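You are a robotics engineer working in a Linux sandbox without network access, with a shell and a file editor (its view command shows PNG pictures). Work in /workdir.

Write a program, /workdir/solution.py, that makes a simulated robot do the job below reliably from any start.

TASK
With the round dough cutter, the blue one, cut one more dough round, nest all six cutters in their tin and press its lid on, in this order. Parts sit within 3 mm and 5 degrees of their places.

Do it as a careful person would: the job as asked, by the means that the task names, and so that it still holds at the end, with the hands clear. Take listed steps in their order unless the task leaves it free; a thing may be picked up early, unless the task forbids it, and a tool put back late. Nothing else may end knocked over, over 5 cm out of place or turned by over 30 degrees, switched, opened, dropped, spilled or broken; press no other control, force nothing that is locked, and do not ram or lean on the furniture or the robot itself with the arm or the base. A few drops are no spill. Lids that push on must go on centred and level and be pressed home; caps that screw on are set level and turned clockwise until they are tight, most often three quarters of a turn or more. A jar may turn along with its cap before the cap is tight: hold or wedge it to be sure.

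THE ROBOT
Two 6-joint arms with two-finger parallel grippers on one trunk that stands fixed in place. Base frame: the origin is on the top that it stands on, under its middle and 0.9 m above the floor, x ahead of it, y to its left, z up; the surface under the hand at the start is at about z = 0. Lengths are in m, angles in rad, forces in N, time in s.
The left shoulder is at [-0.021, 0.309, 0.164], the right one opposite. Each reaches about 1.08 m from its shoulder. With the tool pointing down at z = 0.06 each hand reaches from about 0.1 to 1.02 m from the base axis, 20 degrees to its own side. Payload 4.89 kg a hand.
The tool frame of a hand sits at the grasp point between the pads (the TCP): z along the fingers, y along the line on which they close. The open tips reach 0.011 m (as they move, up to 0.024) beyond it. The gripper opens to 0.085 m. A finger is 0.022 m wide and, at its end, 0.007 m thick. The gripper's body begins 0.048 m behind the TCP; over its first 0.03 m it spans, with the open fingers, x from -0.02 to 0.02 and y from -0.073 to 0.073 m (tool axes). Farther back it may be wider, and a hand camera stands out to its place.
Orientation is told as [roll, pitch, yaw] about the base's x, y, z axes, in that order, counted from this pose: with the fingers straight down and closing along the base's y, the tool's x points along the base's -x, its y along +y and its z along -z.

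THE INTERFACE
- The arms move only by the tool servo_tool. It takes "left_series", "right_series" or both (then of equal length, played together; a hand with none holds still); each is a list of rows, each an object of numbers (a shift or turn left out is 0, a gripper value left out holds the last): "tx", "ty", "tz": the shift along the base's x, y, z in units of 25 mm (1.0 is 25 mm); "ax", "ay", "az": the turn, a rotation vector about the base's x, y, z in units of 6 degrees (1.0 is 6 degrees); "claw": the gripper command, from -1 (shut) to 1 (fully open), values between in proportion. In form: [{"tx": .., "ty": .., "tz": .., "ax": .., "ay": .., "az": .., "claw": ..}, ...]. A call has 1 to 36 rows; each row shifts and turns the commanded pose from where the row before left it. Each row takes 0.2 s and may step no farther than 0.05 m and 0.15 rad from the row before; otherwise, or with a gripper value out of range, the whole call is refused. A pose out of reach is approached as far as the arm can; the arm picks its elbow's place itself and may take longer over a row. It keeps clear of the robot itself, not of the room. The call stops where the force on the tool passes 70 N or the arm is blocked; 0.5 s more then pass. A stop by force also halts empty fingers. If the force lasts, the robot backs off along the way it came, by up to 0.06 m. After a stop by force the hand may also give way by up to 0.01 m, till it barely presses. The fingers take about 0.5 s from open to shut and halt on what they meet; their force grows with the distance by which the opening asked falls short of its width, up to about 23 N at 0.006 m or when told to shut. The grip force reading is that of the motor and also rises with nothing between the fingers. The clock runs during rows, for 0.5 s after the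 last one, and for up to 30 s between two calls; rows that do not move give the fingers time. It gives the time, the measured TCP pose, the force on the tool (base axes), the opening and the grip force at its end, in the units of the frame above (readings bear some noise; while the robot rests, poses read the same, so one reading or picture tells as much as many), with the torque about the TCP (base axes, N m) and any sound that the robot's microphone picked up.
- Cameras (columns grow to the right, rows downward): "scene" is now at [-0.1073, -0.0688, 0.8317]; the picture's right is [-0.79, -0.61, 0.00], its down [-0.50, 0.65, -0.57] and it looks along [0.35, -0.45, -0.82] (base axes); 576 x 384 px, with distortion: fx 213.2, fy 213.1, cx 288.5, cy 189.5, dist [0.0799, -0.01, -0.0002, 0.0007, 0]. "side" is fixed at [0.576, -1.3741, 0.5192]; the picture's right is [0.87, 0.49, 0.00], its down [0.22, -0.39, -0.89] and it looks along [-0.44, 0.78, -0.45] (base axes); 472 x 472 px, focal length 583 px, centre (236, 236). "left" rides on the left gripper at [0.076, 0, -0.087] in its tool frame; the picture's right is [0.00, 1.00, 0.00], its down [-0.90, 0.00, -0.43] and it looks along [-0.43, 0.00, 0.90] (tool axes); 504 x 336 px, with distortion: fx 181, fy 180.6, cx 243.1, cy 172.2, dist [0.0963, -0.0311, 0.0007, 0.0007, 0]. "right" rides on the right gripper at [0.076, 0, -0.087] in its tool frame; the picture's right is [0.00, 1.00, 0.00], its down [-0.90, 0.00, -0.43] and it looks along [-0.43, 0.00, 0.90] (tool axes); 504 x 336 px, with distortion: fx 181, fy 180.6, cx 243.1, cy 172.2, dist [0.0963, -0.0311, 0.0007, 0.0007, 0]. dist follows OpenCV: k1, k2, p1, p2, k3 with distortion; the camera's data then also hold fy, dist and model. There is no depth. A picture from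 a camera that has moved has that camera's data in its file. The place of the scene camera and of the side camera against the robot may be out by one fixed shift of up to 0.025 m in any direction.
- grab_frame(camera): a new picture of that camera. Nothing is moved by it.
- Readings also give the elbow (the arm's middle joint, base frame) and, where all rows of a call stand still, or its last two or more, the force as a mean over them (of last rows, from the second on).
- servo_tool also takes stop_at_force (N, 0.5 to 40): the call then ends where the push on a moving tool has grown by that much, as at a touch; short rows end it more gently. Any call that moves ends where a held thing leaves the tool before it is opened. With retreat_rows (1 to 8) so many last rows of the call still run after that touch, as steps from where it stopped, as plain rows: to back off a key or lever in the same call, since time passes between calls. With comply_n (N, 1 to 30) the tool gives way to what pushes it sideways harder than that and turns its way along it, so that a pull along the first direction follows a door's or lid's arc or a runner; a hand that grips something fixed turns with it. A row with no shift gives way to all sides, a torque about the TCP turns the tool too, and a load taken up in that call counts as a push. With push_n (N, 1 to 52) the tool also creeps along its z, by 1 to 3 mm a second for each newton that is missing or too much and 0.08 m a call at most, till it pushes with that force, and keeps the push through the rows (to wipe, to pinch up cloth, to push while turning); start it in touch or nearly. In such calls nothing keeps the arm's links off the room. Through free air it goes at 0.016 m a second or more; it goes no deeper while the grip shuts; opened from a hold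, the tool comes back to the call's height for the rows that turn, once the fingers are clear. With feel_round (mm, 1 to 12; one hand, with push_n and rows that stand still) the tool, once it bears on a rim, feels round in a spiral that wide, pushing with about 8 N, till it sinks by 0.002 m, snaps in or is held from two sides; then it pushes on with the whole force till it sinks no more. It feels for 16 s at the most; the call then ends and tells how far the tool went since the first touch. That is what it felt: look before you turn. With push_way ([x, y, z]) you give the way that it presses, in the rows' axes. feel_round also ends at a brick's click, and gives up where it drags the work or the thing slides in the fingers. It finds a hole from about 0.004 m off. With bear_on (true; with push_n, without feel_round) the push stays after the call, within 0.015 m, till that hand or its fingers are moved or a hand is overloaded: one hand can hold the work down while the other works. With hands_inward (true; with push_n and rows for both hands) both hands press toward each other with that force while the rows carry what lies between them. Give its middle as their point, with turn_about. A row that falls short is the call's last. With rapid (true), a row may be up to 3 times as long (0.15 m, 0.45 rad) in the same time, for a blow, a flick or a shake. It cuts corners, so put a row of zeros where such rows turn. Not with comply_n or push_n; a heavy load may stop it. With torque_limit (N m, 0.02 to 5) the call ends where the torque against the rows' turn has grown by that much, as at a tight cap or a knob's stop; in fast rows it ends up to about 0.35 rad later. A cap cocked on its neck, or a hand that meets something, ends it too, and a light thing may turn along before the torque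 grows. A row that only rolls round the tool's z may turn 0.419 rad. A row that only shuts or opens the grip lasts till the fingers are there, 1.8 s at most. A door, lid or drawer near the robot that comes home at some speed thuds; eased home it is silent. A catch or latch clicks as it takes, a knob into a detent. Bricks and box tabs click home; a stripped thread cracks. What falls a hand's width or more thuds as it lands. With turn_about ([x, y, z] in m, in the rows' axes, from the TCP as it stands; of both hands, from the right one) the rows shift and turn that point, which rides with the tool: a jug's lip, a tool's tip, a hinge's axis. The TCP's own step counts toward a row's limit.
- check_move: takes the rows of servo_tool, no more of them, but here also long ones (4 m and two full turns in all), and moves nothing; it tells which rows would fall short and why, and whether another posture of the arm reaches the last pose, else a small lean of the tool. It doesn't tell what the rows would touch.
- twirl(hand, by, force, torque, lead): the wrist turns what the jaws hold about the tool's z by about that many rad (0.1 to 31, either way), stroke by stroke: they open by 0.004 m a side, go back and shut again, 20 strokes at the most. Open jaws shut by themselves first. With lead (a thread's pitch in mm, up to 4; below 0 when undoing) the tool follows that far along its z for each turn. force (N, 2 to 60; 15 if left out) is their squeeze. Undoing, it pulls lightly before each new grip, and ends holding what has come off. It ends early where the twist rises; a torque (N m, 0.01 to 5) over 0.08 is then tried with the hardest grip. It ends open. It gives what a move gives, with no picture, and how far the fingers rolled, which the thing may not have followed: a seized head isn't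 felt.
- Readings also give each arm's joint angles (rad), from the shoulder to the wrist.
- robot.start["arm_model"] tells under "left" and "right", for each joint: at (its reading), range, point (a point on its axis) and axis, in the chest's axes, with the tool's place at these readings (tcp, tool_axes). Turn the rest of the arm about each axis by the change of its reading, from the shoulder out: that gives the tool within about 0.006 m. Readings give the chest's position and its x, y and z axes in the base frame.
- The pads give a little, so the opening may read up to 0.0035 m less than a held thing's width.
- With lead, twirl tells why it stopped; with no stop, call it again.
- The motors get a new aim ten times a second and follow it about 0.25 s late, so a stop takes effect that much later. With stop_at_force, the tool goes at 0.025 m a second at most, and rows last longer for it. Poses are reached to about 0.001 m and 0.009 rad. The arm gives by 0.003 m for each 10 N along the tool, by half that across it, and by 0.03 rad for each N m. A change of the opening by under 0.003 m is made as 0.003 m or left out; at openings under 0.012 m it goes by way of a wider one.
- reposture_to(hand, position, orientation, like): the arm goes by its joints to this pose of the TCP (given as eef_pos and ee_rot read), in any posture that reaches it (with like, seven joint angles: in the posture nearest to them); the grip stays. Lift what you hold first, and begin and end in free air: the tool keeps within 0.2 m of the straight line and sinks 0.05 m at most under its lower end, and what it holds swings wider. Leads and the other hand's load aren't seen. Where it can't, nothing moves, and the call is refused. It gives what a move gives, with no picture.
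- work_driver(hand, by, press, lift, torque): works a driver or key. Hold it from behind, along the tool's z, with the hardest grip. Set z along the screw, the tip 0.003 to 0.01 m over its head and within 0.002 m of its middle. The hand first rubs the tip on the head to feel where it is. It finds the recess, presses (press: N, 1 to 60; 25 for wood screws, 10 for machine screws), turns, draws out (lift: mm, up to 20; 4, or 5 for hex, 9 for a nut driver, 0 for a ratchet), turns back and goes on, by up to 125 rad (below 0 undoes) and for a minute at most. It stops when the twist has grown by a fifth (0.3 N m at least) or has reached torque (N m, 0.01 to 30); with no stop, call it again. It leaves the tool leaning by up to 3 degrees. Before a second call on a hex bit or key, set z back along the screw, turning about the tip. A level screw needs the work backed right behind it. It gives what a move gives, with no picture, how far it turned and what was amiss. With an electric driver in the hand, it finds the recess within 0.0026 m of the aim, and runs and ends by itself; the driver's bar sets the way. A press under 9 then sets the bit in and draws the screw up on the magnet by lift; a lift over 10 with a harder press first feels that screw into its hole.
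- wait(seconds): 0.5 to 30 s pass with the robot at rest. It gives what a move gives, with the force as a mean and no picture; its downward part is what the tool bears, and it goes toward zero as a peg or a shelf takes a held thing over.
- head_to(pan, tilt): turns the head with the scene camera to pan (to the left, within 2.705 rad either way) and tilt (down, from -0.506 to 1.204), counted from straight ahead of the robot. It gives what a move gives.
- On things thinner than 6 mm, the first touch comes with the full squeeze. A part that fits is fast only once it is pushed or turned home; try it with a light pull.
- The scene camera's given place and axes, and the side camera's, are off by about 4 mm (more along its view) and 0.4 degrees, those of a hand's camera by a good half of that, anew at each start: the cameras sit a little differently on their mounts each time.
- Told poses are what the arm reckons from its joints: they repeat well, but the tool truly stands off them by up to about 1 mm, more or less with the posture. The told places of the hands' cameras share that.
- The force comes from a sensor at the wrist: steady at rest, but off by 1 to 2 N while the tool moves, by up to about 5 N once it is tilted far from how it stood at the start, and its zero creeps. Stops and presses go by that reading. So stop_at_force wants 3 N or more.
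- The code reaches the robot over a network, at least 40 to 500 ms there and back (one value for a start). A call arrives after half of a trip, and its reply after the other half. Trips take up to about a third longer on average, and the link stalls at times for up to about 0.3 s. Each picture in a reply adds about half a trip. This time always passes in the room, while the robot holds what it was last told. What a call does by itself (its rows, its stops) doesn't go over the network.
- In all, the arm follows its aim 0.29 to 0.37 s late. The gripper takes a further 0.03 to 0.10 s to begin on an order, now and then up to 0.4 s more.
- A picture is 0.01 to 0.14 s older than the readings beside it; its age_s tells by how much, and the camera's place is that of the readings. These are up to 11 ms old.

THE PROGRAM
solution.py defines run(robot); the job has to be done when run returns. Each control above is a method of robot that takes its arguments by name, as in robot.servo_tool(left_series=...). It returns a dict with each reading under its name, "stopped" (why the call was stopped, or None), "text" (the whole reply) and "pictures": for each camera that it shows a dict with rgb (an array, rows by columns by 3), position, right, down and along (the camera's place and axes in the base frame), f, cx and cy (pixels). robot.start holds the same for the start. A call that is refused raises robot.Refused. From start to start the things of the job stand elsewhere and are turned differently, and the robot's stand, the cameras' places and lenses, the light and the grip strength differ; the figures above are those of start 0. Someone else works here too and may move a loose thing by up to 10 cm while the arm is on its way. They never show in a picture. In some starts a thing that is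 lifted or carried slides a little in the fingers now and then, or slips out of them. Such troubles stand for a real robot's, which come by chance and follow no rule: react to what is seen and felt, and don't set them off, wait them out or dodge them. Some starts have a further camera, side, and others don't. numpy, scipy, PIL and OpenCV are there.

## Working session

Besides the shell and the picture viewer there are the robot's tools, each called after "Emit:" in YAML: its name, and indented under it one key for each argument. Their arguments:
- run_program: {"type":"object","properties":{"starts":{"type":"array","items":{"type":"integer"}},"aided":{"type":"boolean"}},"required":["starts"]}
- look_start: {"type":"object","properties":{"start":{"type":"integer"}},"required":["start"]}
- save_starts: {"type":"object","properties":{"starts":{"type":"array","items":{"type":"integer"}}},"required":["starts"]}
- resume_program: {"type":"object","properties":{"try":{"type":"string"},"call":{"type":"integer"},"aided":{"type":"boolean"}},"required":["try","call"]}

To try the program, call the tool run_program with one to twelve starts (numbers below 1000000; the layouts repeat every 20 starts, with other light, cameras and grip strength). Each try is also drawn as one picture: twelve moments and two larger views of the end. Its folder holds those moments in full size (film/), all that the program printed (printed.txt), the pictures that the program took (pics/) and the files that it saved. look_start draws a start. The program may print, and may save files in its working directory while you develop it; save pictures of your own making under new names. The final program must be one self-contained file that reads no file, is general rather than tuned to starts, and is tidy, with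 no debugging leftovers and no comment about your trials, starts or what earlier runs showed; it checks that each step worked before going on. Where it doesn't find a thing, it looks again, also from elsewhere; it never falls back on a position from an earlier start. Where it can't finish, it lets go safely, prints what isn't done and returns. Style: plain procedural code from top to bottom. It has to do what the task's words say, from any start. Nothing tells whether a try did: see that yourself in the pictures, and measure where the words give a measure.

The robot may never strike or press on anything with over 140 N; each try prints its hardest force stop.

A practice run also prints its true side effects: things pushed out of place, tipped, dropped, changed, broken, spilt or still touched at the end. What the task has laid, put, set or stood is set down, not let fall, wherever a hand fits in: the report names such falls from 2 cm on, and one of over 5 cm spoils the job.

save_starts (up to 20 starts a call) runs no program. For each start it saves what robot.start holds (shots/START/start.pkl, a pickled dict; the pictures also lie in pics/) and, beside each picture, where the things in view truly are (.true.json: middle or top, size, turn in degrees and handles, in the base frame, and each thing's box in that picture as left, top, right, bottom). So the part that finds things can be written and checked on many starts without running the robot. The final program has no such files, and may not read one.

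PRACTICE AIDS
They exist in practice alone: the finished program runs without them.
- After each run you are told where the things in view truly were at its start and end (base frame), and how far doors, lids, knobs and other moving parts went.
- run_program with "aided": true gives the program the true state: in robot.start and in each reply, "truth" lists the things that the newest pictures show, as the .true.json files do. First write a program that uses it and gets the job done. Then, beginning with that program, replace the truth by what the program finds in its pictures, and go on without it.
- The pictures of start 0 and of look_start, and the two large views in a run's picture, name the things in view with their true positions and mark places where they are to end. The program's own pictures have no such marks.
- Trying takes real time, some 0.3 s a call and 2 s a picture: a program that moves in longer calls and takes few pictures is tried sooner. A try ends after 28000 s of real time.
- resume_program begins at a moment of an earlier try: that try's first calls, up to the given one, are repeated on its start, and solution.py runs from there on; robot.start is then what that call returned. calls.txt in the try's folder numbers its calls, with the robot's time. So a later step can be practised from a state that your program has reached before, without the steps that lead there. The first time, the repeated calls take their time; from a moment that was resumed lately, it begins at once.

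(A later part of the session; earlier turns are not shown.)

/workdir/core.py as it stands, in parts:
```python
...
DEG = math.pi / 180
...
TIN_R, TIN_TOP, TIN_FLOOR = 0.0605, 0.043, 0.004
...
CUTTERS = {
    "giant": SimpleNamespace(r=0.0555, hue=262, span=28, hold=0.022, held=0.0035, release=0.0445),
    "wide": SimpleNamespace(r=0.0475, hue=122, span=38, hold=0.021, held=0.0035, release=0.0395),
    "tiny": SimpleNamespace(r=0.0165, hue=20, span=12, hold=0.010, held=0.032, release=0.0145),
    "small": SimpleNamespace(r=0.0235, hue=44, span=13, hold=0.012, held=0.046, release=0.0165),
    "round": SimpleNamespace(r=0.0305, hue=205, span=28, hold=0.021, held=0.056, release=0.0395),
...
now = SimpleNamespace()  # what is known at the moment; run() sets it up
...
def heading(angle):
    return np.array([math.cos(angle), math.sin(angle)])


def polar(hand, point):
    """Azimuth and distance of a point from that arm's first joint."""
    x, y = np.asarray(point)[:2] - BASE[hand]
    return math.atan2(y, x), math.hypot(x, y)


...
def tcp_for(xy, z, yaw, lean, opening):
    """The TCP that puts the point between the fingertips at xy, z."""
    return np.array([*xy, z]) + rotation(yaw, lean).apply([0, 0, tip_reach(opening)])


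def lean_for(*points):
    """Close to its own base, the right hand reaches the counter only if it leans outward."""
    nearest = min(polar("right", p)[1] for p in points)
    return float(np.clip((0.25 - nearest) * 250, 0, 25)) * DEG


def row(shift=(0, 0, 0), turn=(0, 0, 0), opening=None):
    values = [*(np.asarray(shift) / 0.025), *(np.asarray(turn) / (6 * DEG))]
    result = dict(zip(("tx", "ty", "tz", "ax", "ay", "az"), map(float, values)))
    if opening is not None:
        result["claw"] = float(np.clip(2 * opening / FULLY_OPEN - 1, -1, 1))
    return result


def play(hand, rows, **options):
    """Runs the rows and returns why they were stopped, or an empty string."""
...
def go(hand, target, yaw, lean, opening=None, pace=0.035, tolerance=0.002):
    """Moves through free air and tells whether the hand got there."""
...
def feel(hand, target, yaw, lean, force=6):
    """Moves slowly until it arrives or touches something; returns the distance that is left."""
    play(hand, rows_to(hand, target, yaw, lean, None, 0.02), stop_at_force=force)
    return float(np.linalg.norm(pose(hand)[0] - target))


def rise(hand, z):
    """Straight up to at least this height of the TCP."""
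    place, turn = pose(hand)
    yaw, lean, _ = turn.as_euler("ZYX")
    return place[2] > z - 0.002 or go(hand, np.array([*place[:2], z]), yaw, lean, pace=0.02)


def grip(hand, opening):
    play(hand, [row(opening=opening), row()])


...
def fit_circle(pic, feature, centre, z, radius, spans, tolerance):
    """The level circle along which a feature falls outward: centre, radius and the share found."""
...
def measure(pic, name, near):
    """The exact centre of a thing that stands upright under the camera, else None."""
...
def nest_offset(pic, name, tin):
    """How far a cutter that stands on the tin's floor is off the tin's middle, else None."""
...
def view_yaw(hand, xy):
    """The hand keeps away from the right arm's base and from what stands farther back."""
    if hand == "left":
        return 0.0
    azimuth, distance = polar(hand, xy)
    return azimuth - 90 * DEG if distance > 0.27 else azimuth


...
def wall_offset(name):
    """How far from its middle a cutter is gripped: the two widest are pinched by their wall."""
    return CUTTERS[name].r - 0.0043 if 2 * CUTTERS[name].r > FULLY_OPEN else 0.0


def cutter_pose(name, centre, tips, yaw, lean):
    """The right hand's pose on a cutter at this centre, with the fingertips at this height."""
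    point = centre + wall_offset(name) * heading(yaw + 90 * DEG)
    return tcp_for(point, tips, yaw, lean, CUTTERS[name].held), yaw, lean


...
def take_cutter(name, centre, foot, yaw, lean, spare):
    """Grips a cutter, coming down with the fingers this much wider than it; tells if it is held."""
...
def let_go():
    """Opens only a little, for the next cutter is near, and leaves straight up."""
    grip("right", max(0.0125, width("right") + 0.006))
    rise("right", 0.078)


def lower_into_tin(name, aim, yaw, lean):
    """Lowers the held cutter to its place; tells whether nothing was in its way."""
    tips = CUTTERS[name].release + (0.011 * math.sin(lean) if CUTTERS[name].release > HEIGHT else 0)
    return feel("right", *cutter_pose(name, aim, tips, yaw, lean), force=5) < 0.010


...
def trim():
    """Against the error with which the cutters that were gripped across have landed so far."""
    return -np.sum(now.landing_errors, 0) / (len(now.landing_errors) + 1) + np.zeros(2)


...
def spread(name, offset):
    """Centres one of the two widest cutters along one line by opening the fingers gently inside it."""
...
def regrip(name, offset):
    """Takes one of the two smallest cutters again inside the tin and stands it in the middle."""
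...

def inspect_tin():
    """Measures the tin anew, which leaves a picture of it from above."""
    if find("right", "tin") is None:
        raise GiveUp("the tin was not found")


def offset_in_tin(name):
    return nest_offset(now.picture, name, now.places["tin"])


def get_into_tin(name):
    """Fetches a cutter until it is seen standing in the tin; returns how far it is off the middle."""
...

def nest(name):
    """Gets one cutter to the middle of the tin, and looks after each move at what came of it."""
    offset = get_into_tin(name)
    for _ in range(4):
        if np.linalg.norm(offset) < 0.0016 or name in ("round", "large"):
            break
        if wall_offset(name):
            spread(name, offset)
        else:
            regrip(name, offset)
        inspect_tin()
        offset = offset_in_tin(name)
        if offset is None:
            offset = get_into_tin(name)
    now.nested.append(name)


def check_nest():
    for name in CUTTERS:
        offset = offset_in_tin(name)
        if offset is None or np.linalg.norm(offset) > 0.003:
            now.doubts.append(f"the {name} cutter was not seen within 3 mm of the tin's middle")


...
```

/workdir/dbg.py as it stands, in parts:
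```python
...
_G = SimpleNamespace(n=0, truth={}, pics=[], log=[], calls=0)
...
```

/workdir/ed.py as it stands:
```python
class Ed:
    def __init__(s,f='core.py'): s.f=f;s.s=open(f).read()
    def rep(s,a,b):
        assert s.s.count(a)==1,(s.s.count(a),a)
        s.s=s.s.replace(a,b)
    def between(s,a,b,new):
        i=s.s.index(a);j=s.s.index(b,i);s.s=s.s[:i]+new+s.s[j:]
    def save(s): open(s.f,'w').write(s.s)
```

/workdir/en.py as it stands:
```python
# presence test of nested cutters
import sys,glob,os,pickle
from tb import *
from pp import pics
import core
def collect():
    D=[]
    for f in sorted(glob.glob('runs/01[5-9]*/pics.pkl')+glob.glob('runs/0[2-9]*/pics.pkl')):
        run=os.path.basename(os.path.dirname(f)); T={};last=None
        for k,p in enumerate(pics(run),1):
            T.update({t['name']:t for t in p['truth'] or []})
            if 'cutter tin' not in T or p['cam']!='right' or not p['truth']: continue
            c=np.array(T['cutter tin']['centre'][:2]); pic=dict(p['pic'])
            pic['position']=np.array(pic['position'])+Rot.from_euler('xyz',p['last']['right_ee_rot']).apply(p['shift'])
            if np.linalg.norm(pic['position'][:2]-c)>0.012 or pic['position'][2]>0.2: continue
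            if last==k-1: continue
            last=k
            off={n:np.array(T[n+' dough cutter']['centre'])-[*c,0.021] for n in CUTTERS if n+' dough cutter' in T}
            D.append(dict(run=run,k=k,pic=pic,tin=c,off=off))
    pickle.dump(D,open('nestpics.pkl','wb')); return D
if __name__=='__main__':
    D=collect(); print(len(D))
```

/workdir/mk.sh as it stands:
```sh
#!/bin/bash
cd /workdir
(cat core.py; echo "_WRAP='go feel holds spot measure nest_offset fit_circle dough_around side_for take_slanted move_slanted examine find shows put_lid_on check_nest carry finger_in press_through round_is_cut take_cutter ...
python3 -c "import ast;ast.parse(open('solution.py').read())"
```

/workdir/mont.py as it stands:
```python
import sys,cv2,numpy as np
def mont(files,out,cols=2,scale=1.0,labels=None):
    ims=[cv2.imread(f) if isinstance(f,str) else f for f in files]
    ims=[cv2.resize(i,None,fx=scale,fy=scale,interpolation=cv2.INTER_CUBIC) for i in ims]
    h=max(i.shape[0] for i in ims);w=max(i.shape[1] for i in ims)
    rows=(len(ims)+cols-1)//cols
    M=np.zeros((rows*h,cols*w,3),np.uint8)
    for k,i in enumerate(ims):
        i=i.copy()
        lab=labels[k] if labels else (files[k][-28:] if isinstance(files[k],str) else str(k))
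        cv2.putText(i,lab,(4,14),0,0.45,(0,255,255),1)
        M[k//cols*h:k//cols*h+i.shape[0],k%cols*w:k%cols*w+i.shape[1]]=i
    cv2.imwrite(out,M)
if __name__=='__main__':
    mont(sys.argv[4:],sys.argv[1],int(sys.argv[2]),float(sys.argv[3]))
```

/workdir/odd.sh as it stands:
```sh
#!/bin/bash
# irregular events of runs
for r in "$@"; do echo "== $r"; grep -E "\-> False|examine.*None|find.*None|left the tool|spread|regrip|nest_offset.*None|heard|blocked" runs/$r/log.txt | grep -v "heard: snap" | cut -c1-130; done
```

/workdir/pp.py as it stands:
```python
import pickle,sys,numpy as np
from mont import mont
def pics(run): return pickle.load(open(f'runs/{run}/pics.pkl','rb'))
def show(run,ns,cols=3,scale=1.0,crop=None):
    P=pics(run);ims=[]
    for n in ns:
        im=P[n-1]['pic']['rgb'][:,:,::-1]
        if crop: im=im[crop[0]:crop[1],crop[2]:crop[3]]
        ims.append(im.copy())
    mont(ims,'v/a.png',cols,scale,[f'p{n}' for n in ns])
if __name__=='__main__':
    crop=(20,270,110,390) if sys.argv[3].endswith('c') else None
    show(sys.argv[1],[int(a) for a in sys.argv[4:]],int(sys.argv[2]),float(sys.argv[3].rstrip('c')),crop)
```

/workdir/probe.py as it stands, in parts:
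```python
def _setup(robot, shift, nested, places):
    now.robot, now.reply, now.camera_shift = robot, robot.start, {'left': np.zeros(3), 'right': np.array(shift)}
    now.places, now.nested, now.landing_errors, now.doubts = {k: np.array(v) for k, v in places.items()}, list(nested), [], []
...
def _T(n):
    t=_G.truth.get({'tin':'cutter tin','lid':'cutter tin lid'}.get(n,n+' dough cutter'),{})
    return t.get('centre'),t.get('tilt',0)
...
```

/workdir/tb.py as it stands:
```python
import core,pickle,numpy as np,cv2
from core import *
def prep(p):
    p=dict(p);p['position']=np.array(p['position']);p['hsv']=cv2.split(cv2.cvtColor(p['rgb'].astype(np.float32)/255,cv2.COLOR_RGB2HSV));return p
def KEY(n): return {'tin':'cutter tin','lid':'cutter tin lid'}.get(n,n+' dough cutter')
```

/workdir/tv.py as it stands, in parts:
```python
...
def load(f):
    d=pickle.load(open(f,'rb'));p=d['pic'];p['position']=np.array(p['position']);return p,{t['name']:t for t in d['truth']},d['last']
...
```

```bash
cd /workdir && python3 - <<'EOF'
from ed import Ed
e=Ed()
e.between('def spread(','def regrip(','''def spread(name, offset):
    """Centres one of the two widest cutters by opening the fingers gently inside it."""
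    tin, opening = now.places["tin"], 2 * CUTTERS[name].r - 0.029
    yaws = [polar("right", tin)[0] + degrees * DEG for degrees in (-45, 45)]
    yaw, lean = min(yaws, key=lambda yaw: abs(offset @ heading(yaw))), 1.4 * lean_for(tin)
    tips, narrow = tin - 0.011 * math.tan(lean) * heading(yaw), opening - 0.018
    if go("right", tcp_for(tips, 0.052, yaw, lean, narrow), yaw, lean, narrow, tolerance=0.0007):
        if feel("right", tcp_for(tips, 0.027, yaw, lean, opening), yaw, lean) < 0.003:
            play("right", [row(opening=step) for step in np.linspace(narrow, opening, 5)] + [row()] * 2)
            grip("right", narrow)
    rise("right", 0.078)


''')
e.save()
EOF
./mk.sh probe.py
```

```text
(no output)
```

Emit:
resume_program:
  try: "runs/026_start135"
  call: 126
  aided: true

```text
start 135: the program ran to its end; ended at 514 s after 167 calls; force stops 0; side effects: none; picture: runs/032_start135/film.png
truly, at the start (base frame, m): round dough cutter middle [0.281, -0.374, 0.018], turned -163.0 degrees; dough sheet middle [0.389, -0.166, 0.004]; cutter tin middle [0.192, -0.582, 0.022], turned -87.0 degrees; giant dough cutter middle [0.004, -0.654, 0.017], turned -160.0 degrees; wide dough cutter middle [0.167, -0.718, 0.017], turned -97.0 degrees; large dough cutter middle [0.289, -0.777, 0.017], turned 88.0 degrees; small dough cutter middle [0.306, -0.595, 0.017], turned -5.0 degrees; tiny dough cutter middle [0.365, -0.578, 0.017], turned -169.0 degrees; cutter tin lid middle [0.045, -0.893, 0.019], turned 133.0 degrees; kitchen scale tare button middle [0.234, -1.025, 0.019], slid to -0.0 (shut 0.0, open 0.002); kitchen scale middle [0.32, -0.97, 0.009], turned -90.0 degrees; silicone baking mat middle [0.45, -0.15, 0.0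], its own corners [[0.199, 0.2, 0.0], [0.198, -0.5, 0.0], [0.701, -0.5, 0.0], [0.702, 0.2, 0.0]], 99% lying open; mug middle [0.51, -0.885, 0.048], turned -150.0 degrees; oil dish middle [0.79, 0.14, 0.023], turned -90.0 degrees; serving plate middle [0.45, -0.73, 0.01], turned -90.0 degrees; sponge middle [0.515, -1.02, 0.016]
truly, at the end (base frame, m): round dough cutter middle [0.343, -0.452, 0.018], turned 168.0 degrees; dough sheet middle [0.389, -0.166, 0.005]; cutter tin middle [0.193, -0.583, 0.022], turned -87.0 degrees; giant dough cutter middle [0.194, -0.584, 0.021], turned -110.0 degrees; wide dough cutter middle [0.194, -0.584, 0.021], turned -76.0 degrees; large dough cutter middle [0.289, -0.777, 0.017], turned 88.0 degrees; small dough cutter middle [0.306, -0.595, 0.017], turned -5.0 degrees; tiny dough cutter middle [0.365, -0.578, 0.017], turned -169.0 degrees; cutter tin lid middle [0.045, -0.893, 0.019], turned 133.0 degrees; serving plate middle [0.45, -0.73, 0.01], turned -90.0 degrees; rolling pin middle [0.43, 0.29, 0.028], turned 2.0 degrees; kitchen scale middle [0.32, -0.97, 0.009], turned -90.0 degrees; dough round middle [0.284, -0.264, 0.005]; silicone baking mat middle [0.45, -0.15, 0.0], its own corners [[0.199, 0.2, 0.0], [0.199, -0.5, 0.0], [0.701, -0.5, 0.0], [0.702, 0.2, 0.0]], 99% lying open; dough scrap middle [0.252, -0.245, 0.004]; mug middle [0.51, -0.885, 0.048], turned -150.0 degrees
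truly, parts that move: kitchen scale tare button slides from 0 (shut) to 2 (open) mm: -0 at the start, -0 to -0 on the way, -0 at the end
wide [3. 0.] [[4.6, -0.4], [-0.0, -1.2]] ([0.193, -0.584, 0.021], 0) [0.193, -0.583, 0.022]
wide [0. 3.] [[1.9, 2.4], [1.8, -0.4], [0.3, -1.3], [1.4, -0.4]] ([0.194, -0.584, 0.021], 0) [0.193, -0.583, 0.022]
wide [-2. -2.] [[-0.9, -2.8], [0.3, -1.9], [1.2, -0.8], [0.8, -1.5]] ([0.194, -0.585, 0.021], 0) [0.193, -0.583, 0.022]
wide [ 2. -2.] [[3.4, -2.6], [0.3, -2.0], [1.3, -0.6], [0.6, -1.1]] ([0.194, -0.584, 0.021], 0) [0.193, -0.583, 0.022]
wide [-3.  1.] [[-1.8, 0.0], [1.0, -0.6]] ([0.194, -0.584, 0.021], 0) [0.193, -0.583, 0.022]
```

Emit:
resume_program:
  try: "runs/026_start135"
  call: 89
  aided: true

```text
start 135: the program ran to its end; ended at 499 s after 191 calls; force stops 0; side effects: none; picture: runs/033_start135/film.png
truly, at the start (base frame, m): round dough cutter middle [0.281, -0.374, 0.018], turned -163.0 degrees; dough sheet middle [0.389, -0.166, 0.004]; cutter tin middle [0.192, -0.582, 0.022], turned -87.0 degrees; giant dough cutter middle [0.004, -0.654, 0.017], turned -160.0 degrees; wide dough cutter middle [0.167, -0.718, 0.017], turned -97.0 degrees; large dough cutter middle [0.289, -0.777, 0.017], turned 88.0 degrees; small dough cutter middle [0.306, -0.595, 0.017], turned -5.0 degrees; tiny dough cutter middle [0.365, -0.578, 0.017], turned -169.0 degrees; cutter tin lid middle [0.045, -0.893, 0.019], turned 133.0 degrees; kitchen scale tare button middle [0.234, -1.025, 0.019], slid to -0.0 (shut 0.0, open 0.002); kitchen scale middle [0.32, -0.97, 0.009], turned -90.0 degrees; silicone baking mat middle [0.45, -0.15, 0.0], its own corners [[0.199, 0.2, 0.0], [0.198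, -0.5, 0.0], [0.701, -0.5, 0.0], [0.702, 0.2, 0.0]], 99% lying open; mug middle [0.51, -0.885, 0.048], turned -150.0 degrees; oil dish middle [0.79, 0.14, 0.023], turned -90.0 degrees; serving plate middle [0.45, -0.73, 0.01], turned -90.0 degrees; sponge middle [0.515, -1.02, 0.016]
truly, at the end (base frame, m): round dough cutter middle [0.343, -0.452, 0.018], turned 168.0 degrees; dough sheet middle [0.389, -0.166, 0.005]; cutter tin middle [0.193, -0.583, 0.022], turned -87.0 degrees; giant dough cutter middle [0.194, -0.583, 0.021], turned -107.0 degrees; wide dough cutter middle [0.167, -0.718, 0.017], turned -97.0 degrees; large dough cutter middle [0.289, -0.777, 0.017], turned 88.0 degrees; small dough cutter middle [0.306, -0.595, 0.017], turned -5.0 degrees; tiny dough cutter middle [0.365, -0.578, 0.017], turned -169.0 degrees; cutter tin lid middle [0.045, -0.893, 0.019], turned 133.0 degrees; serving plate middle [0.45, -0.73, 0.01], turned -90.0 degrees; rolling pin middle [0.43, 0.29, 0.028], turned 2.0 degrees; kitchen scale middle [0.32, -0.97, 0.009], turned -90.0 degrees; dough round middle [0.284, -0.264, 0.005]; silicone baking mat middle [0.45, -0.15, 0.0], its own corners [[0.199, 0.2, 0.0], [0.199, -0.5, 0.0], [0.701, -0.5, 0.0], [0.702, 0.2, 0.0]], 99% lying open; dough scrap middle [0.252, -0.245, 0.004]; mug middle [0.51, -0.885, 0.048], turned -150.0 degrees
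truly, parts that move: kitchen scale tare button slides from 0 (shut) to 2 (open) mm: -0 at the start, -0 to -0 on the way, -0 at the end
giant [3. 0.] [[2.9, 0.0], [0.7, -1.2], [2.1, -0.6], [0.3, -1.5]] ([0.193, -0.584, 0.021], 0) [0.193, -0.582, 0.022]
giant [0. 3.] [[2.1, 2.0], [2.6, -1.0], [0.6, -1.9], [2.2, 0.0]] ([0.195, -0.582, 0.021], 0) [0.193, -0.582, 0.022]
giant [-2. -2.] [[-0.2, -2.6], [1.4, -0.9], [0.4, -2.0], [2.0, -0.3]] ([0.195, -0.582, 0.021], 0) [0.193, -0.582, 0.022]
giant [ 2. -2.] [[2.4, -1.9], [1.0, -2.1], [2.4, -0.3], [0.2, -1.4]] ([0.194, -0.584, 0.021], 0) [0.194, -0.583, 0.022]
giant [-3.  1.] [[-1.3, 0.9], [0.8, -0.5]] ([0.194, -0.583, 0.021], 0) [0.193, -0.583, 0.022]
```

```bash
cd /workdir && python3 - <<'EOF'
from ed import Ed
e=Ed()
e.between('def spread(','def inspect_tin(','''def shift_from_inside(name, offset, aim):
    """Opens the fingers gently inside one of the two widest cutters and moves it to the aim."""
    yaw, lean, opening = view_yaw("right", aim), lean_for(aim), 2 * CUTTERS[name].r - 0.029
    tips, narrow = aim - 0.015 * math.tan(lean) * heading(yaw), opening - 0.018
    if go("right", tcp_for(tips + offset, 0.052, yaw, lean, narrow), yaw, lean, narrow, tolerance=0.0007):
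        if feel("right", tcp_for(tips + offset, 0.027, yaw, lean, opening), yaw, lean) < 0.003:
            play("right", [row(opening=step) for step in np.linspace(narrow, opening, 5)] + [row()] * 2)
            go("right", tcp_for(tips, 0.027, yaw, lean, opening), yaw, lean, tolerance=0.0007)
            grip("right", narrow)
    rise("right", 0.078)


def shift_from_outside(name, offset, aim):
    """Takes one of the two smallest cutters again inside the tin and stands it at the aim."""
    yaw, lean = view_yaw("right", aim), lean_for(aim, aim + offset)
    if take_cutter(name, aim + offset, TIN_FLOOR, yaw, lean, 0.006):
        go("right", *cutter_pose(name, aim, CUTTERS[name].release + 0.003, yaw, lean), pace=0.01, tolerance=0.0007)
        lower_into_tin(name, aim, yaw, lean)
        let_go()


''')
e.between('def nest(name):','def check_nest(','''def centre_in_tin(name, offset):
    """Shifts a cutter to the tin's middle; each time it aims against the error that was left."""
    shift, bias = shift_from_inside if wall_offset(name) else shift_from_outside, trim()
    for _ in range(4):
        if np.linalg.norm(offset) < 0.0014 or name in ("round", "large"):
            break
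        shift(name, offset, now.places["tin"] + bias)
        inspect_tin()
        offset = offset_in_tin(name)
        if offset is None:
            offset = get_into_tin(name)
        elif np.linalg.norm(offset) < 0.003:
            bias = bias - 0.6 * offset


def nest(name):
    centre_in_tin(name, get_into_tin(name))
    now.nested.append(name)


''')
e.save()
m=open('mk.sh').read().replace(' spread regrip ',' shift_from_inside shift_from_outside shift_from_above '); open('mk.sh','w').write(m)
m=open('odd.sh').read().replace('spread|regrip','shift_from'); open('odd.sh','w').write(m)
EOF
cp setup_probe.py probe.py && cat >> probe.py <<'EOF'
def _probe(robot):
    _setup(robot, [-0.00078, 0.00108, -0.00022], ['giant'], dict(tin=(0.1922,-0.5829)))
    inspect_tin()
    name = 'wide' if offset_in_tin('wide') is not None else 'giant'
    for want in [(0.003,0),(0,0.003),(-0.002,-0.002),(0.002,-0.002),(-0.003,0.001)]:
        shift_from_inside(name, offset_in_tin(name) - want, now.places['tin'] + want)
        inspect_tin()
        n = len(_G.log)
        centre_in_tin(name, offset_in_tin(name))
        print(name, np.array(want)*1e3, [l.split('-> ')[1].split(' err')[0] for l in _G.log[n:] if 'nest_offset' in l], _T(name), _T('tin')[0])
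_run=_probe
EOF
./mk.sh probe.py
```

```text
(no output)
```

Emit:
resume_program:
  try: "runs/026_start135"
  call: 89
  aided: true

```text
start 135: the program ran to its end; ended at 315 s after 105 calls; force stops 0; side effects: none; picture: runs/034_start135/film.png
truly, at the start (base frame, m): round dough cutter middle [0.281, -0.374, 0.018], turned -163.0 degrees; dough sheet middle [0.389, -0.166, 0.004]; cutter tin middle [0.192, -0.582, 0.022], turned -87.0 degrees; giant dough cutter middle [0.004, -0.654, 0.017], turned -160.0 degrees; wide dough cutter middle [0.167, -0.718, 0.017], turned -97.0 degrees; large dough cutter middle [0.289, -0.777, 0.017], turned 88.0 degrees; small dough cutter middle [0.306, -0.595, 0.017], turned -5.0 degrees; tiny dough cutter middle [0.365, -0.578, 0.017], turned -169.0 degrees; cutter tin lid middle [0.045, -0.893, 0.019], turned 133.0 degrees; kitchen scale tare button middle [0.234, -1.025, 0.019], slid to -0.0 (shut 0.0, open 0.002); kitchen scale middle [0.32, -0.97, 0.009], turned -90.0 degrees; silicone baking mat middle [0.45, -0.15, 0.0], its own corners [[0.199, 0.2, 0.0], [0.198, -0.5, 0.0], [0.701, -0.5, 0.0], [0.702, 0.2, 0.0]], 99% lying open; mug middle [0.51, -0.885, 0.048], turned -150.0 degrees; oil dish middle [0.79, 0.14, 0.023], turned -90.0 degrees; serving plate middle [0.45, -0.73, 0.01], turned -90.0 degrees; sponge middle [0.515, -1.02, 0.016]
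truly, at the end (base frame, m): round dough cutter middle [0.343, -0.452, 0.018], turned 168.0 degrees; dough sheet middle [0.389, -0.166, 0.005]; cutter tin middle [0.194, -0.584, 0.022], turned -87.0 degrees; giant dough cutter middle [0.195, -0.585, 0.021], turned -109.0 degrees; wide dough cutter middle [0.167, -0.718, 0.017], turned -97.0 degrees; large dough cutter middle [0.289, -0.777, 0.017], turned 88.0 degrees; small dough cutter middle [0.306, -0.595, 0.017], turned -5.0 degrees; tiny dough cutter middle [0.365, -0.578, 0.017], turned -169.0 degrees; cutter tin lid middle [0.045, -0.893, 0.019], turned 133.0 degrees; serving plate middle [0.45, -0.73, 0.01], turned -90.0 degrees; rolling pin middle [0.43, 0.29, 0.028], turned 2.0 degrees; kitchen scale middle [0.32, -0.97, 0.009], turned -90.0 degrees; dough round middle [0.284, -0.264, 0.005]; silicone baking mat middle [0.45, -0.15, 0.0], its own corners [[0.199, 0.2, 0.0], [0.199, -0.5, 0.0], [0.701, -0.5, 0.0], [0.702, 0.2, 0.0]], 99% lying open; mug middle [0.51, -0.885, 0.048], turned -150.0 degrees; dough scrap middle [0.252, -0.245, 0.004]
truly, parts that move: kitchen scale tare button slides from 0 (shut) to 2 (open) mm: -0 at the start, -0 to -0 on the way, -0 at the end
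giant [3. 0.] ['[0.0022, -0.0001]', '[0.0008, -0.0006]'] ([0.194, -0.583, 0.021], 0) [0.193, -0.582, 0.022]
giant [0. 3.] ['[0.0008, 0.0014]', '[-0.0001, 0.0001]'] ([0.193, -0.582, 0.021], 0) [0.193, -0.582, 0.022]
giant [-2. -2.] ['[-0.0017, -0.0026]', '[0.0006, 0.0001]'] ([0.194, -0.583, 0.021], 0) [0.193, -0.583, 0.022]
giant [ 2. -2.] ['[0.0016, -0.0012]', '[0.0007, -0.0004]'] ([0.195, -0.585, 0.021], 0) [0.194, -0.584, 0.022]
giant [-3.  1.] ['[-0.0017, -0.0002]', '[0.0005, -0.0006]'] ([0.195, -0.585, 0.021], 0) [0.194, -0.584, 0.022]
```

Emit:
resume_program:
  try: "runs/026_start135"
  call: 126
  aided: true

```text
start 135: the program ran to its end; ended at 374 s after 108 calls; force stops 0; side effects: none; picture: runs/035_start135/film.png
truly, at the start (base frame, m): round dough cutter middle [0.281, -0.374, 0.018], turned -163.0 degrees; dough sheet middle [0.389, -0.166, 0.004]; cutter tin middle [0.192, -0.582, 0.022], turned -87.0 degrees; giant dough cutter middle [0.004, -0.654, 0.017], turned -160.0 degrees; wide dough cutter middle [0.167, -0.718, 0.017], turned -97.0 degrees; large dough cutter middle [0.289, -0.777, 0.017], turned 88.0 degrees; small dough cutter middle [0.306, -0.595, 0.017], turned -5.0 degrees; tiny dough cutter middle [0.365, -0.578, 0.017], turned -169.0 degrees; cutter tin lid middle [0.045, -0.893, 0.019], turned 133.0 degrees; kitchen scale tare button middle [0.234, -1.025, 0.019], slid to -0.0 (shut 0.0, open 0.002); kitchen scale middle [0.32, -0.97, 0.009], turned -90.0 degrees; silicone baking mat middle [0.45, -0.15, 0.0], its own corners [[0.199, 0.2, 0.0], [0.198, -0.5, 0.0], [0.701, -0.5, 0.0], [0.702, 0.2, 0.0]], 99% lying open; mug middle [0.51, -0.885, 0.048], turned -150.0 degrees; oil dish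 middle [0.79, 0.14, 0.023], turned -90.0 degrees; serving plate middle [0.45, -0.73, 0.01], turned -90.0 degrees; sponge middle [0.515, -1.02, 0.016]
truly, at the end (base frame, m): round dough cutter middle [0.343, -0.452, 0.018], turned 168.0 degrees; dough sheet middle [0.389, -0.166, 0.005]; cutter tin middle [0.193, -0.583, 0.022], turned -87.0 degrees; giant dough cutter middle [0.193, -0.584, 0.021], turned -109.0 degrees; wide dough cutter middle [0.193, -0.584, 0.021], turned -78.0 degrees; large dough cutter middle [0.289, -0.777, 0.017], turned 88.0 degrees; small dough cutter middle [0.306, -0.595, 0.017], turned -5.0 degrees; tiny dough cutter middle [0.365, -0.578, 0.017], turned -169.0 degrees; cutter tin lid middle [0.045, -0.893, 0.019], turned 133.0 degrees; serving plate middle [0.45, -0.73, 0.01], turned -90.0 degrees; rolling pin middle [0.43, 0.29, 0.028], turned 2.0 degrees; kitchen scale middle [0.32, -0.97, 0.009], turned -90.0 degrees; dough round middle [0.284, -0.264, 0.005]; silicone baking mat middle [0.45, -0.15, 0.0], its own corners [[0.199, 0.2, 0.0], [0.199, -0.5, 0.0], [0.701, -0.5, 0.0], [0.702, 0.2, 0.0]], 99% lying open; dough scrap middle [0.252, -0.245, 0.004]; mug middle [0.51, -0.885, 0.048], turned -150.0 degrees
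truly, parts that move: kitchen scale tare button slides from 0 (shut) to 2 (open) mm: -0 at the start, -0 to -0 on the way, -0 at the end
wide [3. 0.] ['[0.0034, -0.0002]', '[0.0002, 0.0003]'] ([0.193, -0.583, 0.021], 0) [0.193, -0.583, 0.022]
wide [0. 3.] ['[0.0007, 0.0028]', '[0.0011, 0.0006]'] ([0.194, -0.583, 0.021], 0) [0.193, -0.583, 0.022]
wide [-2. -2.] ['[-0.0019, -0.0024]', '[0.001, -0.0004]'] ([0.194, -0.584, 0.021], 0) [0.193, -0.583, 0.022]
wide [ 2. -2.] ['[0.002, -0.0022]', '[0.001, -0.0003]'] ([0.194, -0.583, 0.021], 0) [0.193, -0.583, 0.022]
wide [-3.  1.] ['[-0.0032, 0.001]', '[0.0005, -0.001]'] ([0.193, -0.584, 0.021], 0) [0.193, -0.583, 0.022]
```

```bash
cd /workdir && python3 - <<'EOF'
from ed import Ed
e=Ed()
e.rep('def inspect_tin(','''def shift_from_above(name, offset, aim):
    """Sets both fingertips on the rim of a cutter that leaves no room beside it, and slides it."""
    yaw, lean, opening = view_yaw("right", aim), lean_for(aim), 2 * CUTTERS[name].r - 0.0175
    if go("right", tcp_for(aim + offset / 2, 0.046, yaw, lean, opening), yaw, lean, opening, tolerance=0.0007):
        if feel("right", tcp_for(aim + offset / 2, 0.035, yaw, lean, opening), yaw, lean, force=3) < 0.007:
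            play("right", [row((*(-offset / 2), 0))] * 2 + [row()] * 2, push_n=3, push_way=[0, 0, -1])
    rise("right", 0.078)


def inspect_tin(''')
e.save()
EOF
cp setup_probe.py probe.py && cat >> probe.py <<'EOF'
def _probe(robot):
    _setup(robot, [-0.00043,-0.00154,-0.00011], list(CUTTERS), _P101)
    inspect_tin()
    name = 'large' if offset_in_tin('large') is not None else 'round'
    def allo(): return ' '.join('%s%s' % (n[0], None if offset_in_tin(n) is None else (offset_in_tin(n)*1e3).round(1).tolist()) for n in CUTTERS).replace(', ', ',')
    print(allo())
    for want in [(0.002,0),(0,0),(0,0.002),(0,0),(-0.002,-0.002),(0,0)]:
        shift_from_above(name, offset_in_tin(name) - want, now.places['tin'] + np.array(want) / 2)
        inspect_tin()
        print(name, np.array(want)*1e3, allo(), (now.places['tin']*1e3).round(1))
_run=_probe
EOF
./mk.sh probe.py
```

```text
(no output)
```

Emit:
resume_program:
  try: "runs/022_start101"
  call: 143

```text
start 101: the program ran to its end; ended at 280 s after 46 calls; force stops 0; side effects: none; picture: runs/036_start101/film.png
truly, at the start (base frame, m): round dough cutter middle [0.301, -0.232, 0.025], turned -94.0 degrees; dough sheet middle [0.389, -0.266, 0.004]; cutter tin middle [0.183, -0.681, 0.022], turned -94.0 degrees; giant dough cutter middle [0.026, -0.779, 0.017], turned 158.0 degrees; wide dough cutter middle [0.162, -0.815, 0.017], turned -90.0 degrees; large dough cutter middle [0.277, -0.885, 0.017], turned -29.0 degrees; small dough cutter middle [0.298, -0.721, 0.017], turned -145.0 degrees; tiny dough cutter middle [0.348, -0.653, 0.017], turned 91.0 degrees; cutter tin lid middle [0.055, -0.974, 0.019], turned 114.0 degrees; silicone baking mat middle [0.45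, -0.25, 0.0], its own corners [[0.199, 0.1, 0.0], [0.199, -0.6, 0.0], [0.702, -0.6, 0.0], [0.702, 0.1, 0.0]], 99% lying open; rolling pin middle [0.43, 0.19, 0.028], turned 2.0 degrees; serving plate middle [0.45, -0.83, 0.01], turned -90.0 degrees; mug middle [0.51, -0.985, 0.048], turned -150.0 degrees; kitchen scale middle [0.32, -1.07, 0.009], turned -90.0 degrees; dough round middle [0.274, -0.304, 0.006]; kettle lid middle [0.715, -1.017, 0.215], turned to -0.0 degrees (shut 0.0, open 82.0)
truly, at the end (base frame, m): round dough cutter middle [0.183, -0.682, 0.021], turned -171.0 degrees; dough sheet middle [0.389, -0.266, 0.005]; cutter tin middle [0.183, -0.681, 0.022], turned -94.0 degrees; giant dough cutter middle [0.182, -0.682, 0.021], turned -171.0 degrees; wide dough cutter middle [0.182, -0.682, 0.021], turned -79.0 degrees; large dough cutter middle [0.182, -0.682, 0.021], turned -28.0 degrees; small dough cutter middle [0.182, -0.682, 0.021], turned -161.0 degrees; tiny dough cutter middle [0.183, -0.682, 0.021], turned 65.0 degrees; cutter tin lid middle [0.055, -0.974, 0.019], turned 114.0 degrees; rolling pin middle [0.43, 0.19, 0.028], turned 2.0 degrees; serving plate middle [0.45, -0.83, 0.01], turned -90.0 degrees; dough round middle [0.284, -0.364, 0.005]; dough scrap middle [0.252, -0.345, 0.004]; kitchen scale middle [0.32, -1.07, 0.009], turned -90.0 degrees; dough round middle [0.273, -0.305, 0.006]
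truly, parts that move: kettle lid turns from 0 (shut) to 82 (open) degrees: -0 at the start, -0 to -0 on the way, -0 at the end; kitchen scale tare button slides from 0 (shut) to 2 (open) mm: -0 at the start, -0 to -0 on the way, -0 at the end; kettle switch turns from 0 (shut) to 14 (open) degrees: -0 at the start, -0 to -0 on the way, -0 at the end
g[-0.9,-0.7] w[-0.1,-1.1] t[0.2,-0.3] s[-0.1,-0.2] r[0.2,-0.2] l[0.4,-0.3]
large [2. 0.] g[-0.9,-0.7] w[-0.0,-1.1] t[0.3,-0.3] s[-0.1,-0.2] r[0.4,-0.3] l[1.7,-0.5] [ 182.6 -681.7]
large [0. 0.] g[-0.8,-0.7] w[-0.1,-1.0] t[0.3,-0.3] s[-0.1,-0.2] r[0.3,-0.3] l[0.8,-0.7] [ 182.5 -681.6]
large [0. 2.] g[-0.8,-0.8] w[-0.1,-1.0] t[0.5,-0.3] s[-0.0,-0.2] r[0.3,-0.1] l[0.2,0.4] [ 182.5 -681.6]
large [0. 0.] g[-0.8,-0.7] w[-0.1,-1.0] t[0.2,-0.4] s[-0.2,-0.3] r[0.2,-0.2] l[0.2,0.4] [ 182.5 -681.6]
large [-2. -2.] g[-0.8,-0.8] w[-0.1,-1.1] t[0.3,-0.3] s[-0.1,-0.2] r[0.1,-0.4] l[-0.8,-1.0] [ 182.1 -681.8]
large [0. 0.] g[-0.8,-0.8] w[-0.1,-1.0] t[0.3,-0.4] s[-0.0,-0.3] r[0.1,-0.4] l[-0.4,-0.7] [ 182.4 -681.7]
```

```bash
cd /workdir && python3 - <<'EOF'
from ed import Ed
e=Ed()
e.between('def shift_from_above(','def inspect_tin(','''def shift_from_above(name, offset, aim):
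    """Sets both fingertips on the rim of a cutter that has no room beside it, and slides it."""
    yaw, lean, opening = view_yaw("right", aim), lean_for(aim), 2 * CUTTERS[name].r - 0.0175
    stroke = -offset * (1 + 0.0006 / np.linalg.norm(offset))  # the pads give a little before it follows
    if go("right", tcp_for(aim - stroke / 2, 0.046, yaw, lean, opening), yaw, lean, opening, tolerance=0.0007):
        if feel("right", tcp_for(aim - stroke / 2, 0.035, yaw, lean, opening), yaw, lean, force=3) < 0.007:
            play("right", [row((*stroke / 2, 0))] * 2 + [row()] * 2, push_n=3, push_way=[0, 0, -1])
    rise("right", 0.078)


''')
e.between('def centre_in_tin(','# ---------------------------------------------------------------- the lid','''def centre_in_tin(name, offset, shift, tolerance):
    """Shifts a cutter to the tin's middle; each time it aims against the error that was left."""
    bias = trim()
    for _ in range(4):
        if np.linalg.norm(offset) < tolerance:
            break
        shift(name, offset, now.places["tin"] + bias)
        inspect_tin()
        offset = offset_in_tin(name)
        if offset is None:
            offset = get_into_tin(name)
        elif np.linalg.norm(offset) < 0.003:
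            bias = bias - 0.6 * offset


def nest(name):
    shift = shift_from_inside if wall_offset(name) else shift_from_outside if name in ("tiny", "small") else shift_from_above
    centre_in_tin(name, get_into_tin(name), shift, 0.0015)
    now.nested.append(name)


def check_nest():
    """Sets right a cutter that a later one has pushed aside, then checks all six."""
    for name in CUTTERS:
        offset = offset_in_tin(name)
        if offset is not None and name != "giant":
            centre_in_tin(name, offset, shift_from_above, 0.0023)
    for name in CUTTERS:
        offset = offset_in_tin(name)
        if offset is None or np.linalg.norm(offset) > 0.003:
            now.doubts.append(f"the {name} cutter was not seen within 3 mm of the tin's middle")


''')
e.save()
EOF
cp setup_probe.py probe.py && cat >> probe.py <<'EOF'
def _probe(robot):
    _setup(robot, [0.00012,0.00158,0.00004], list(CUTTERS), dict(tin=(0.1877,-0.6753)))
    inspect_tin()
    def allo(): return ' '.join('%s%s' % (n[0], None if offset_in_tin(n) is None else (offset_in_tin(n)*1e3).round(1).tolist()) for n in CUTTERS).replace(', ', ',')
    print(allo())
    check_nest(); print(allo())
    check_nest(); print(allo(), now.doubts)
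_run=_probe
EOF
./mk.sh probe.py
```

```text
(no output)
```

Emit:
resume_program:
  try: "runs/026_start118"
  call: 212

```text
start 118: the program ran to its end; ended at 321 s after 10 calls; force stops 0; side effects: none; picture: runs/037_start118/film.png
truly, at the start (base frame, m): round dough cutter middle [0.216, -0.239, 0.018], turned 2.0 degrees; dough sheet middle [0.389, -0.266, 0.004]; cutter tin middle [0.188, -0.675, 0.022], turned -90.0 degrees; giant dough cutter middle [0.001, -0.66, 0.017], turned -75.0 degrees; wide dough cutter middle [0.162, -0.815, 0.017], turned -90.0 degrees; large dough cutter middle [0.275, -0.886, 0.017], turned -32.0 degrees; small dough cutter middle [0.256, -0.769, 0.017], turned -63.0 degrees; tiny dough cutter middle [0.337, -0.642, 0.017], turned 127.0 degrees; cutter tin lid middle [0.022, -0.93, 0.019], turned -102.0 degrees; serving plate middle [0.45, -0.83, 0.01], turned -90.0 degrees; mug middle [0.51, -0.985, 0.048], turned -150.0 degrees; kitchen scale middle [0.32, -1.07, 0.009], turned -90.0 degrees; kitchen scale tare button middle [0.234, -1.125, 0.019], slid to -0.0 (shut 0.0, open 0.002); measuring jug middle [0.64, -0.815, 0.073], turned -120.0 degrees; kettle switch middle [0.606, -1.032, 0.038], turned to -0.0 degrees (shut 0.0, open 14.0); sponge middle [0.515, -1.12, 0.016]
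truly, at the end (base frame, m): round dough cutter middle [0.187, -0.675, 0.021], turned -56.0 degrees; dough sheet middle [0.389, -0.265, 0.005]; cutter tin middle [0.188, -0.675, 0.022], turned -90.0 degrees; giant dough cutter middle [0.186, -0.676, 0.021], turned -35.0 degrees; wide dough cutter middle [0.188, -0.675, 0.021], turned -80.0 degrees; large dough cutter middle [0.188, -0.675, 0.021], turned -27.0 degrees; small dough cutter middle [0.188, -0.675, 0.022], turned -36.0 degrees; tiny dough cutter middle [0.191, -0.674, 0.021], turned 108.0 degrees; cutter tin lid middle [0.022, -0.93, 0.019], turned -102.0 degrees; rolling pin middle [0.43, 0.19, 0.028], turned 2.0 degrees; serving plate middle [0.45, -0.83, 0.01], turned -90.0 degrees; dough round middle [0.284, -0.363, 0.005]; dough scrap middle [0.253, -0.345, 0.004]; kitchen scale middle [0.32, -1.07, 0.009], turned -90.0 degrees; dough round middle [0.274, -0.303, 0.006]
truly, parts that move: kitchen scale tare button slides from 0 (shut) to 2 (open) mm: -0 at the start, -0 to -0 on the way, -0 at the end; kettle switch turns from 0 (shut) to 14 (open) degrees: -0 at the start, -0 to -0 on the way, -0 at the end
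gNone w[0.9,0.6] tNone s[0.0,-0.0] r[-0.2,0.5] l[3.2,2.6]
gNone w[0.9,0.5] tNone s[0.1,-0.0] r[-0.4,0.2] l[0.1,-0.2]
gNone w[0.9,0.5] tNone s[0.1,-0.0] r[-0.4,0.2] l[0.1,-0.2] ["the giant cutter was not seen within 3 mm of the tin's middle", "the tiny cutter was not seen within 3 mm of the tin's middle", "the giant cutter was not seen within 3 mm of the tin's middle", "the tiny cutter was not seen within 3 mm of the tin's middle"]
```

```bash
cd /workdir && grep -B1 "nest_offset \(giant\|tiny\)" runs/037_start118/log.txt | cut -c1-140 | head -6; grep -B1 "nest_offset giant" runs/026_start118/log.txt | tail -2 | cut -c1-140; python3 pp.py 037_start118 2 2.2c 2 4
```

```text
[312 c3 p2] fit_circle [0.1876, -0.6755] 0.0380 0.0525 0.0020 -> ([0.1862, -0.6767],0.0528,0.7333) 
[312 c3 p2] nest_offset giant [0.1876, -0.6755] -> None 
--
[312 c3 p2] fit_circle [0.1876, -0.6755] 0.0380 0.0135 0.0020 -> ([0.1915, -0.6742],0.0156,0.9111) 
[312 c3 p2] nest_offset tiny [0.1876, -0.6755] -> None 
--
[310 c212 p53] fit_circle [0.1877, -0.6752] 0.0380 0.0525 0.0020 -> ([0.1872, -0.6758],0.0531,0.9611) 
[310 c212 p53] nest_offset giant [0.1877, -0.6752] -> [-0.0005, -0.0006] err [0.5, 0.4]
```

View /workdir/v/a.png

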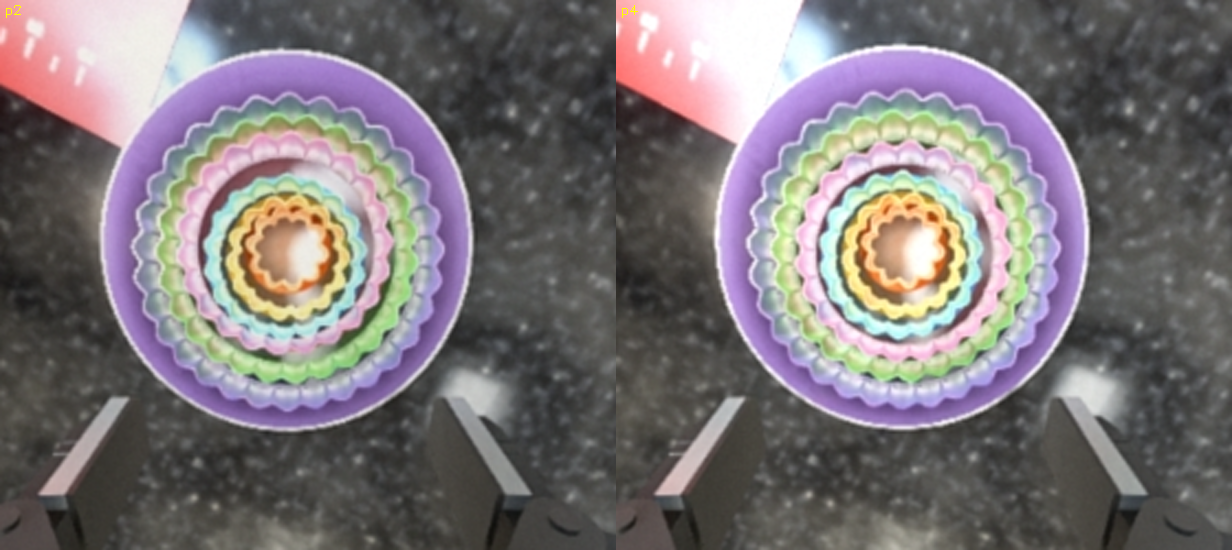

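```bash
cd /workdir && python3 en.py && cat > en3.py <<'EOF'
import pickle
from tb import *
from pp import pics
D=pickle.load(open('nestpics.pkl','rb'))
for p in pics('037_start118'):
    pic=dict(p['pic']); pic['position']=np.array(pic['position'])+Rot.from_euler('xyz',p['last']['right_ee_rot']).apply(p['shift'])
    D.append(dict(run='037',k=0,pic=pic,tin=np.array([0.1876,-0.6755]),off={'giant':np.array([-0.0015,-0.001,0])}))
for name in ('giant','wide','large','round'):
  R={}
  cutter=CUTTERS[name]
  for d in D:
    if name not in d['off'] or np.hypot(*d['off'][name][:2])>0.02 or abs(d['off'][name][2])>0.002: continue
    pic=prep(d['pic']);h,s,v=pic['hsv']
    t=measure(pic,'tin',d['tin']) if name=='giant' or True else d['tin']
    if t is None: continue
    for key,f in dict(cur=v*(0.6+s*np.cos((h-cutter.hue)*DEG)),half=v*(1+0.6*s*np.cos((h-cutter.hue)*DEG)),v=v).items():
        c,r,sh=fit_circle(pic,f.astype(np.float32),t,0.038,cutter.r-0.003,(0.005,0.004,0.003),0.002)
        R.setdefault(key,[]).append((sh,(r-cutter.r+0.003)*1e3,np.linalg.norm(c-t-d['off'][name][:2])*1e3))
  for key,a in R.items():
    a=np.array(a);print(name,key,len(a),'share',np.sort(a[:,0])[:6].round(2),'dr',a[:,1].min().round(1),a[:,1].max().round(1),'err rms',np.sqrt((a[:,2]**2).mean()).round(2),np.sort(a[:,2])[-3:].round(1))
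EOF
python3 en3.py
```

```text
380
giant cur 343 share [0.73 0.74 0.75 0.78 0.91 0.93] dr -1.3 2.6 err rms 0.5 [1.1 1.1 1.1]
giant half 343 share [0.96 0.98 0.98 0.98 0.98 0.98] dr -1.3 2.5 err rms 0.5 [1.1 1.1 1.1]
giant v 343 share [0.76 0.76 0.76 0.77 0.77 0.78] dr -2.3 2.5 err rms 0.81 [3.7 3.7 3.8]
wide cur 249 share [0.98 0.99 0.99 0.99 0.99 0.99] dr -1.2 2.1 err rms 0.57 [1.  1.1 1.1]
wide half 249 share [0.61 0.91 0.94 0.94 0.94 0.96] dr -4.0 2.1 err rms 0.69 [1.1 1.2 5.6]
wide v 249 share [0.67 0.69 0.7  0.74 0.76 0.77] dr -3.9 2.1 err rms 0.93 [3.1 4.2 5.5]
large cur 33 share [0.99 0.99 1.   1.   1.   1.  ] dr -0.9 1.5 err rms 0.64 [1. 1. 1.]
large half 33 share [0.93 0.96 0.98 0.98 0.98 0.99] dr -0.9 1.5 err rms 0.65 [1. 1. 1.]
large v 33 share [0.8  0.93 0.93 0.93 0.93 0.93] dr -1.4 1.5 err rms 0.69 [1.1 1.1 1.4]
round cur 65 share [0.98 0.98 0.98 0.99 0.99 0.99] dr -0.3 1.7 err rms 0.57 [1.1 1.1 1.1]
round half 65 share [0.74 0.86 0.92 0.92 0.94 0.94] dr -4.3 1.7 err rms 0.85 [1.1 1.1 5.1]
round v 65 share [0.73 0.73 0.73 0.73 0.73 0.76] dr -4.3 1.6 err rms 0.84 [1.1 1.6 4.7]
```

```bash
cd /workdir && python3 - <<'EOF'
from ed import Ed
e=Ed()
e.rep('''    feature = (v * (0.6 + s * np.cos((h - cutter.hue) * DEG))).astype(np.float32)
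    radius, near, spans = cutter.r - 0.003, tin, (0.005, 0.004, 0.003)
''','''    brightness = 1.6 if name == "giant" else 0.6  # the tin's wall mirrors the giant's colour
    feature = (v * (brightness + s * np.cos((h - cutter.hue) * DEG))).astype(np.float32)
    radius, near, spans = cutter.r - 0.003, tin, (0.005, 0.004, 0.003)
''')
e.rep('''    return centre - tin if share > 0.75 and coloured > 0.35 and abs(found - radius) < 0.0015 + 0.03 * radius else None
''','''    on_floor = abs(found - radius - 0.0005) < 0.0015 + 0.03 * radius
    return centre - tin if share > 0.75 and coloured > 0.35 and on_floor else None
''')
e.save()
EOF
cat > en4.py <<'EOF'
import pickle
from tb import *
D=pickle.load(open('nestpics.pkl','rb'))
order=list(CUTTERS); bad=0;n=0
for d in D:
    pic=prep(d['pic']); inn=[n for n,o in d['off'].items() if np.hypot(*o[:2])<0.02 and abs(o[2])<0.002]
    t=measure(pic,'tin',d['tin'])
    if t is None: print('no tin',d['run'],d['k']); continue
    for name in order:
        if name not in inn and any(m not in inn for m in order[:order.index(name)]): continue
        now.nested=[m for m in inn if m!=name]
        o=nest_offset(pic,name,t); n+=1
        if (o is None)==(name in inn) or (o is not None and np.linalg.norm(o-d['off'][name][:2])>0.0017):
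            print(d['run'],d['k'],name,o,d['off'].get(name))
print(n)
EOF
python3 en4.py; ./mk.sh
```

```text
026_start118 52 tiny None [0.001 0.001 0.   ]
1266
```

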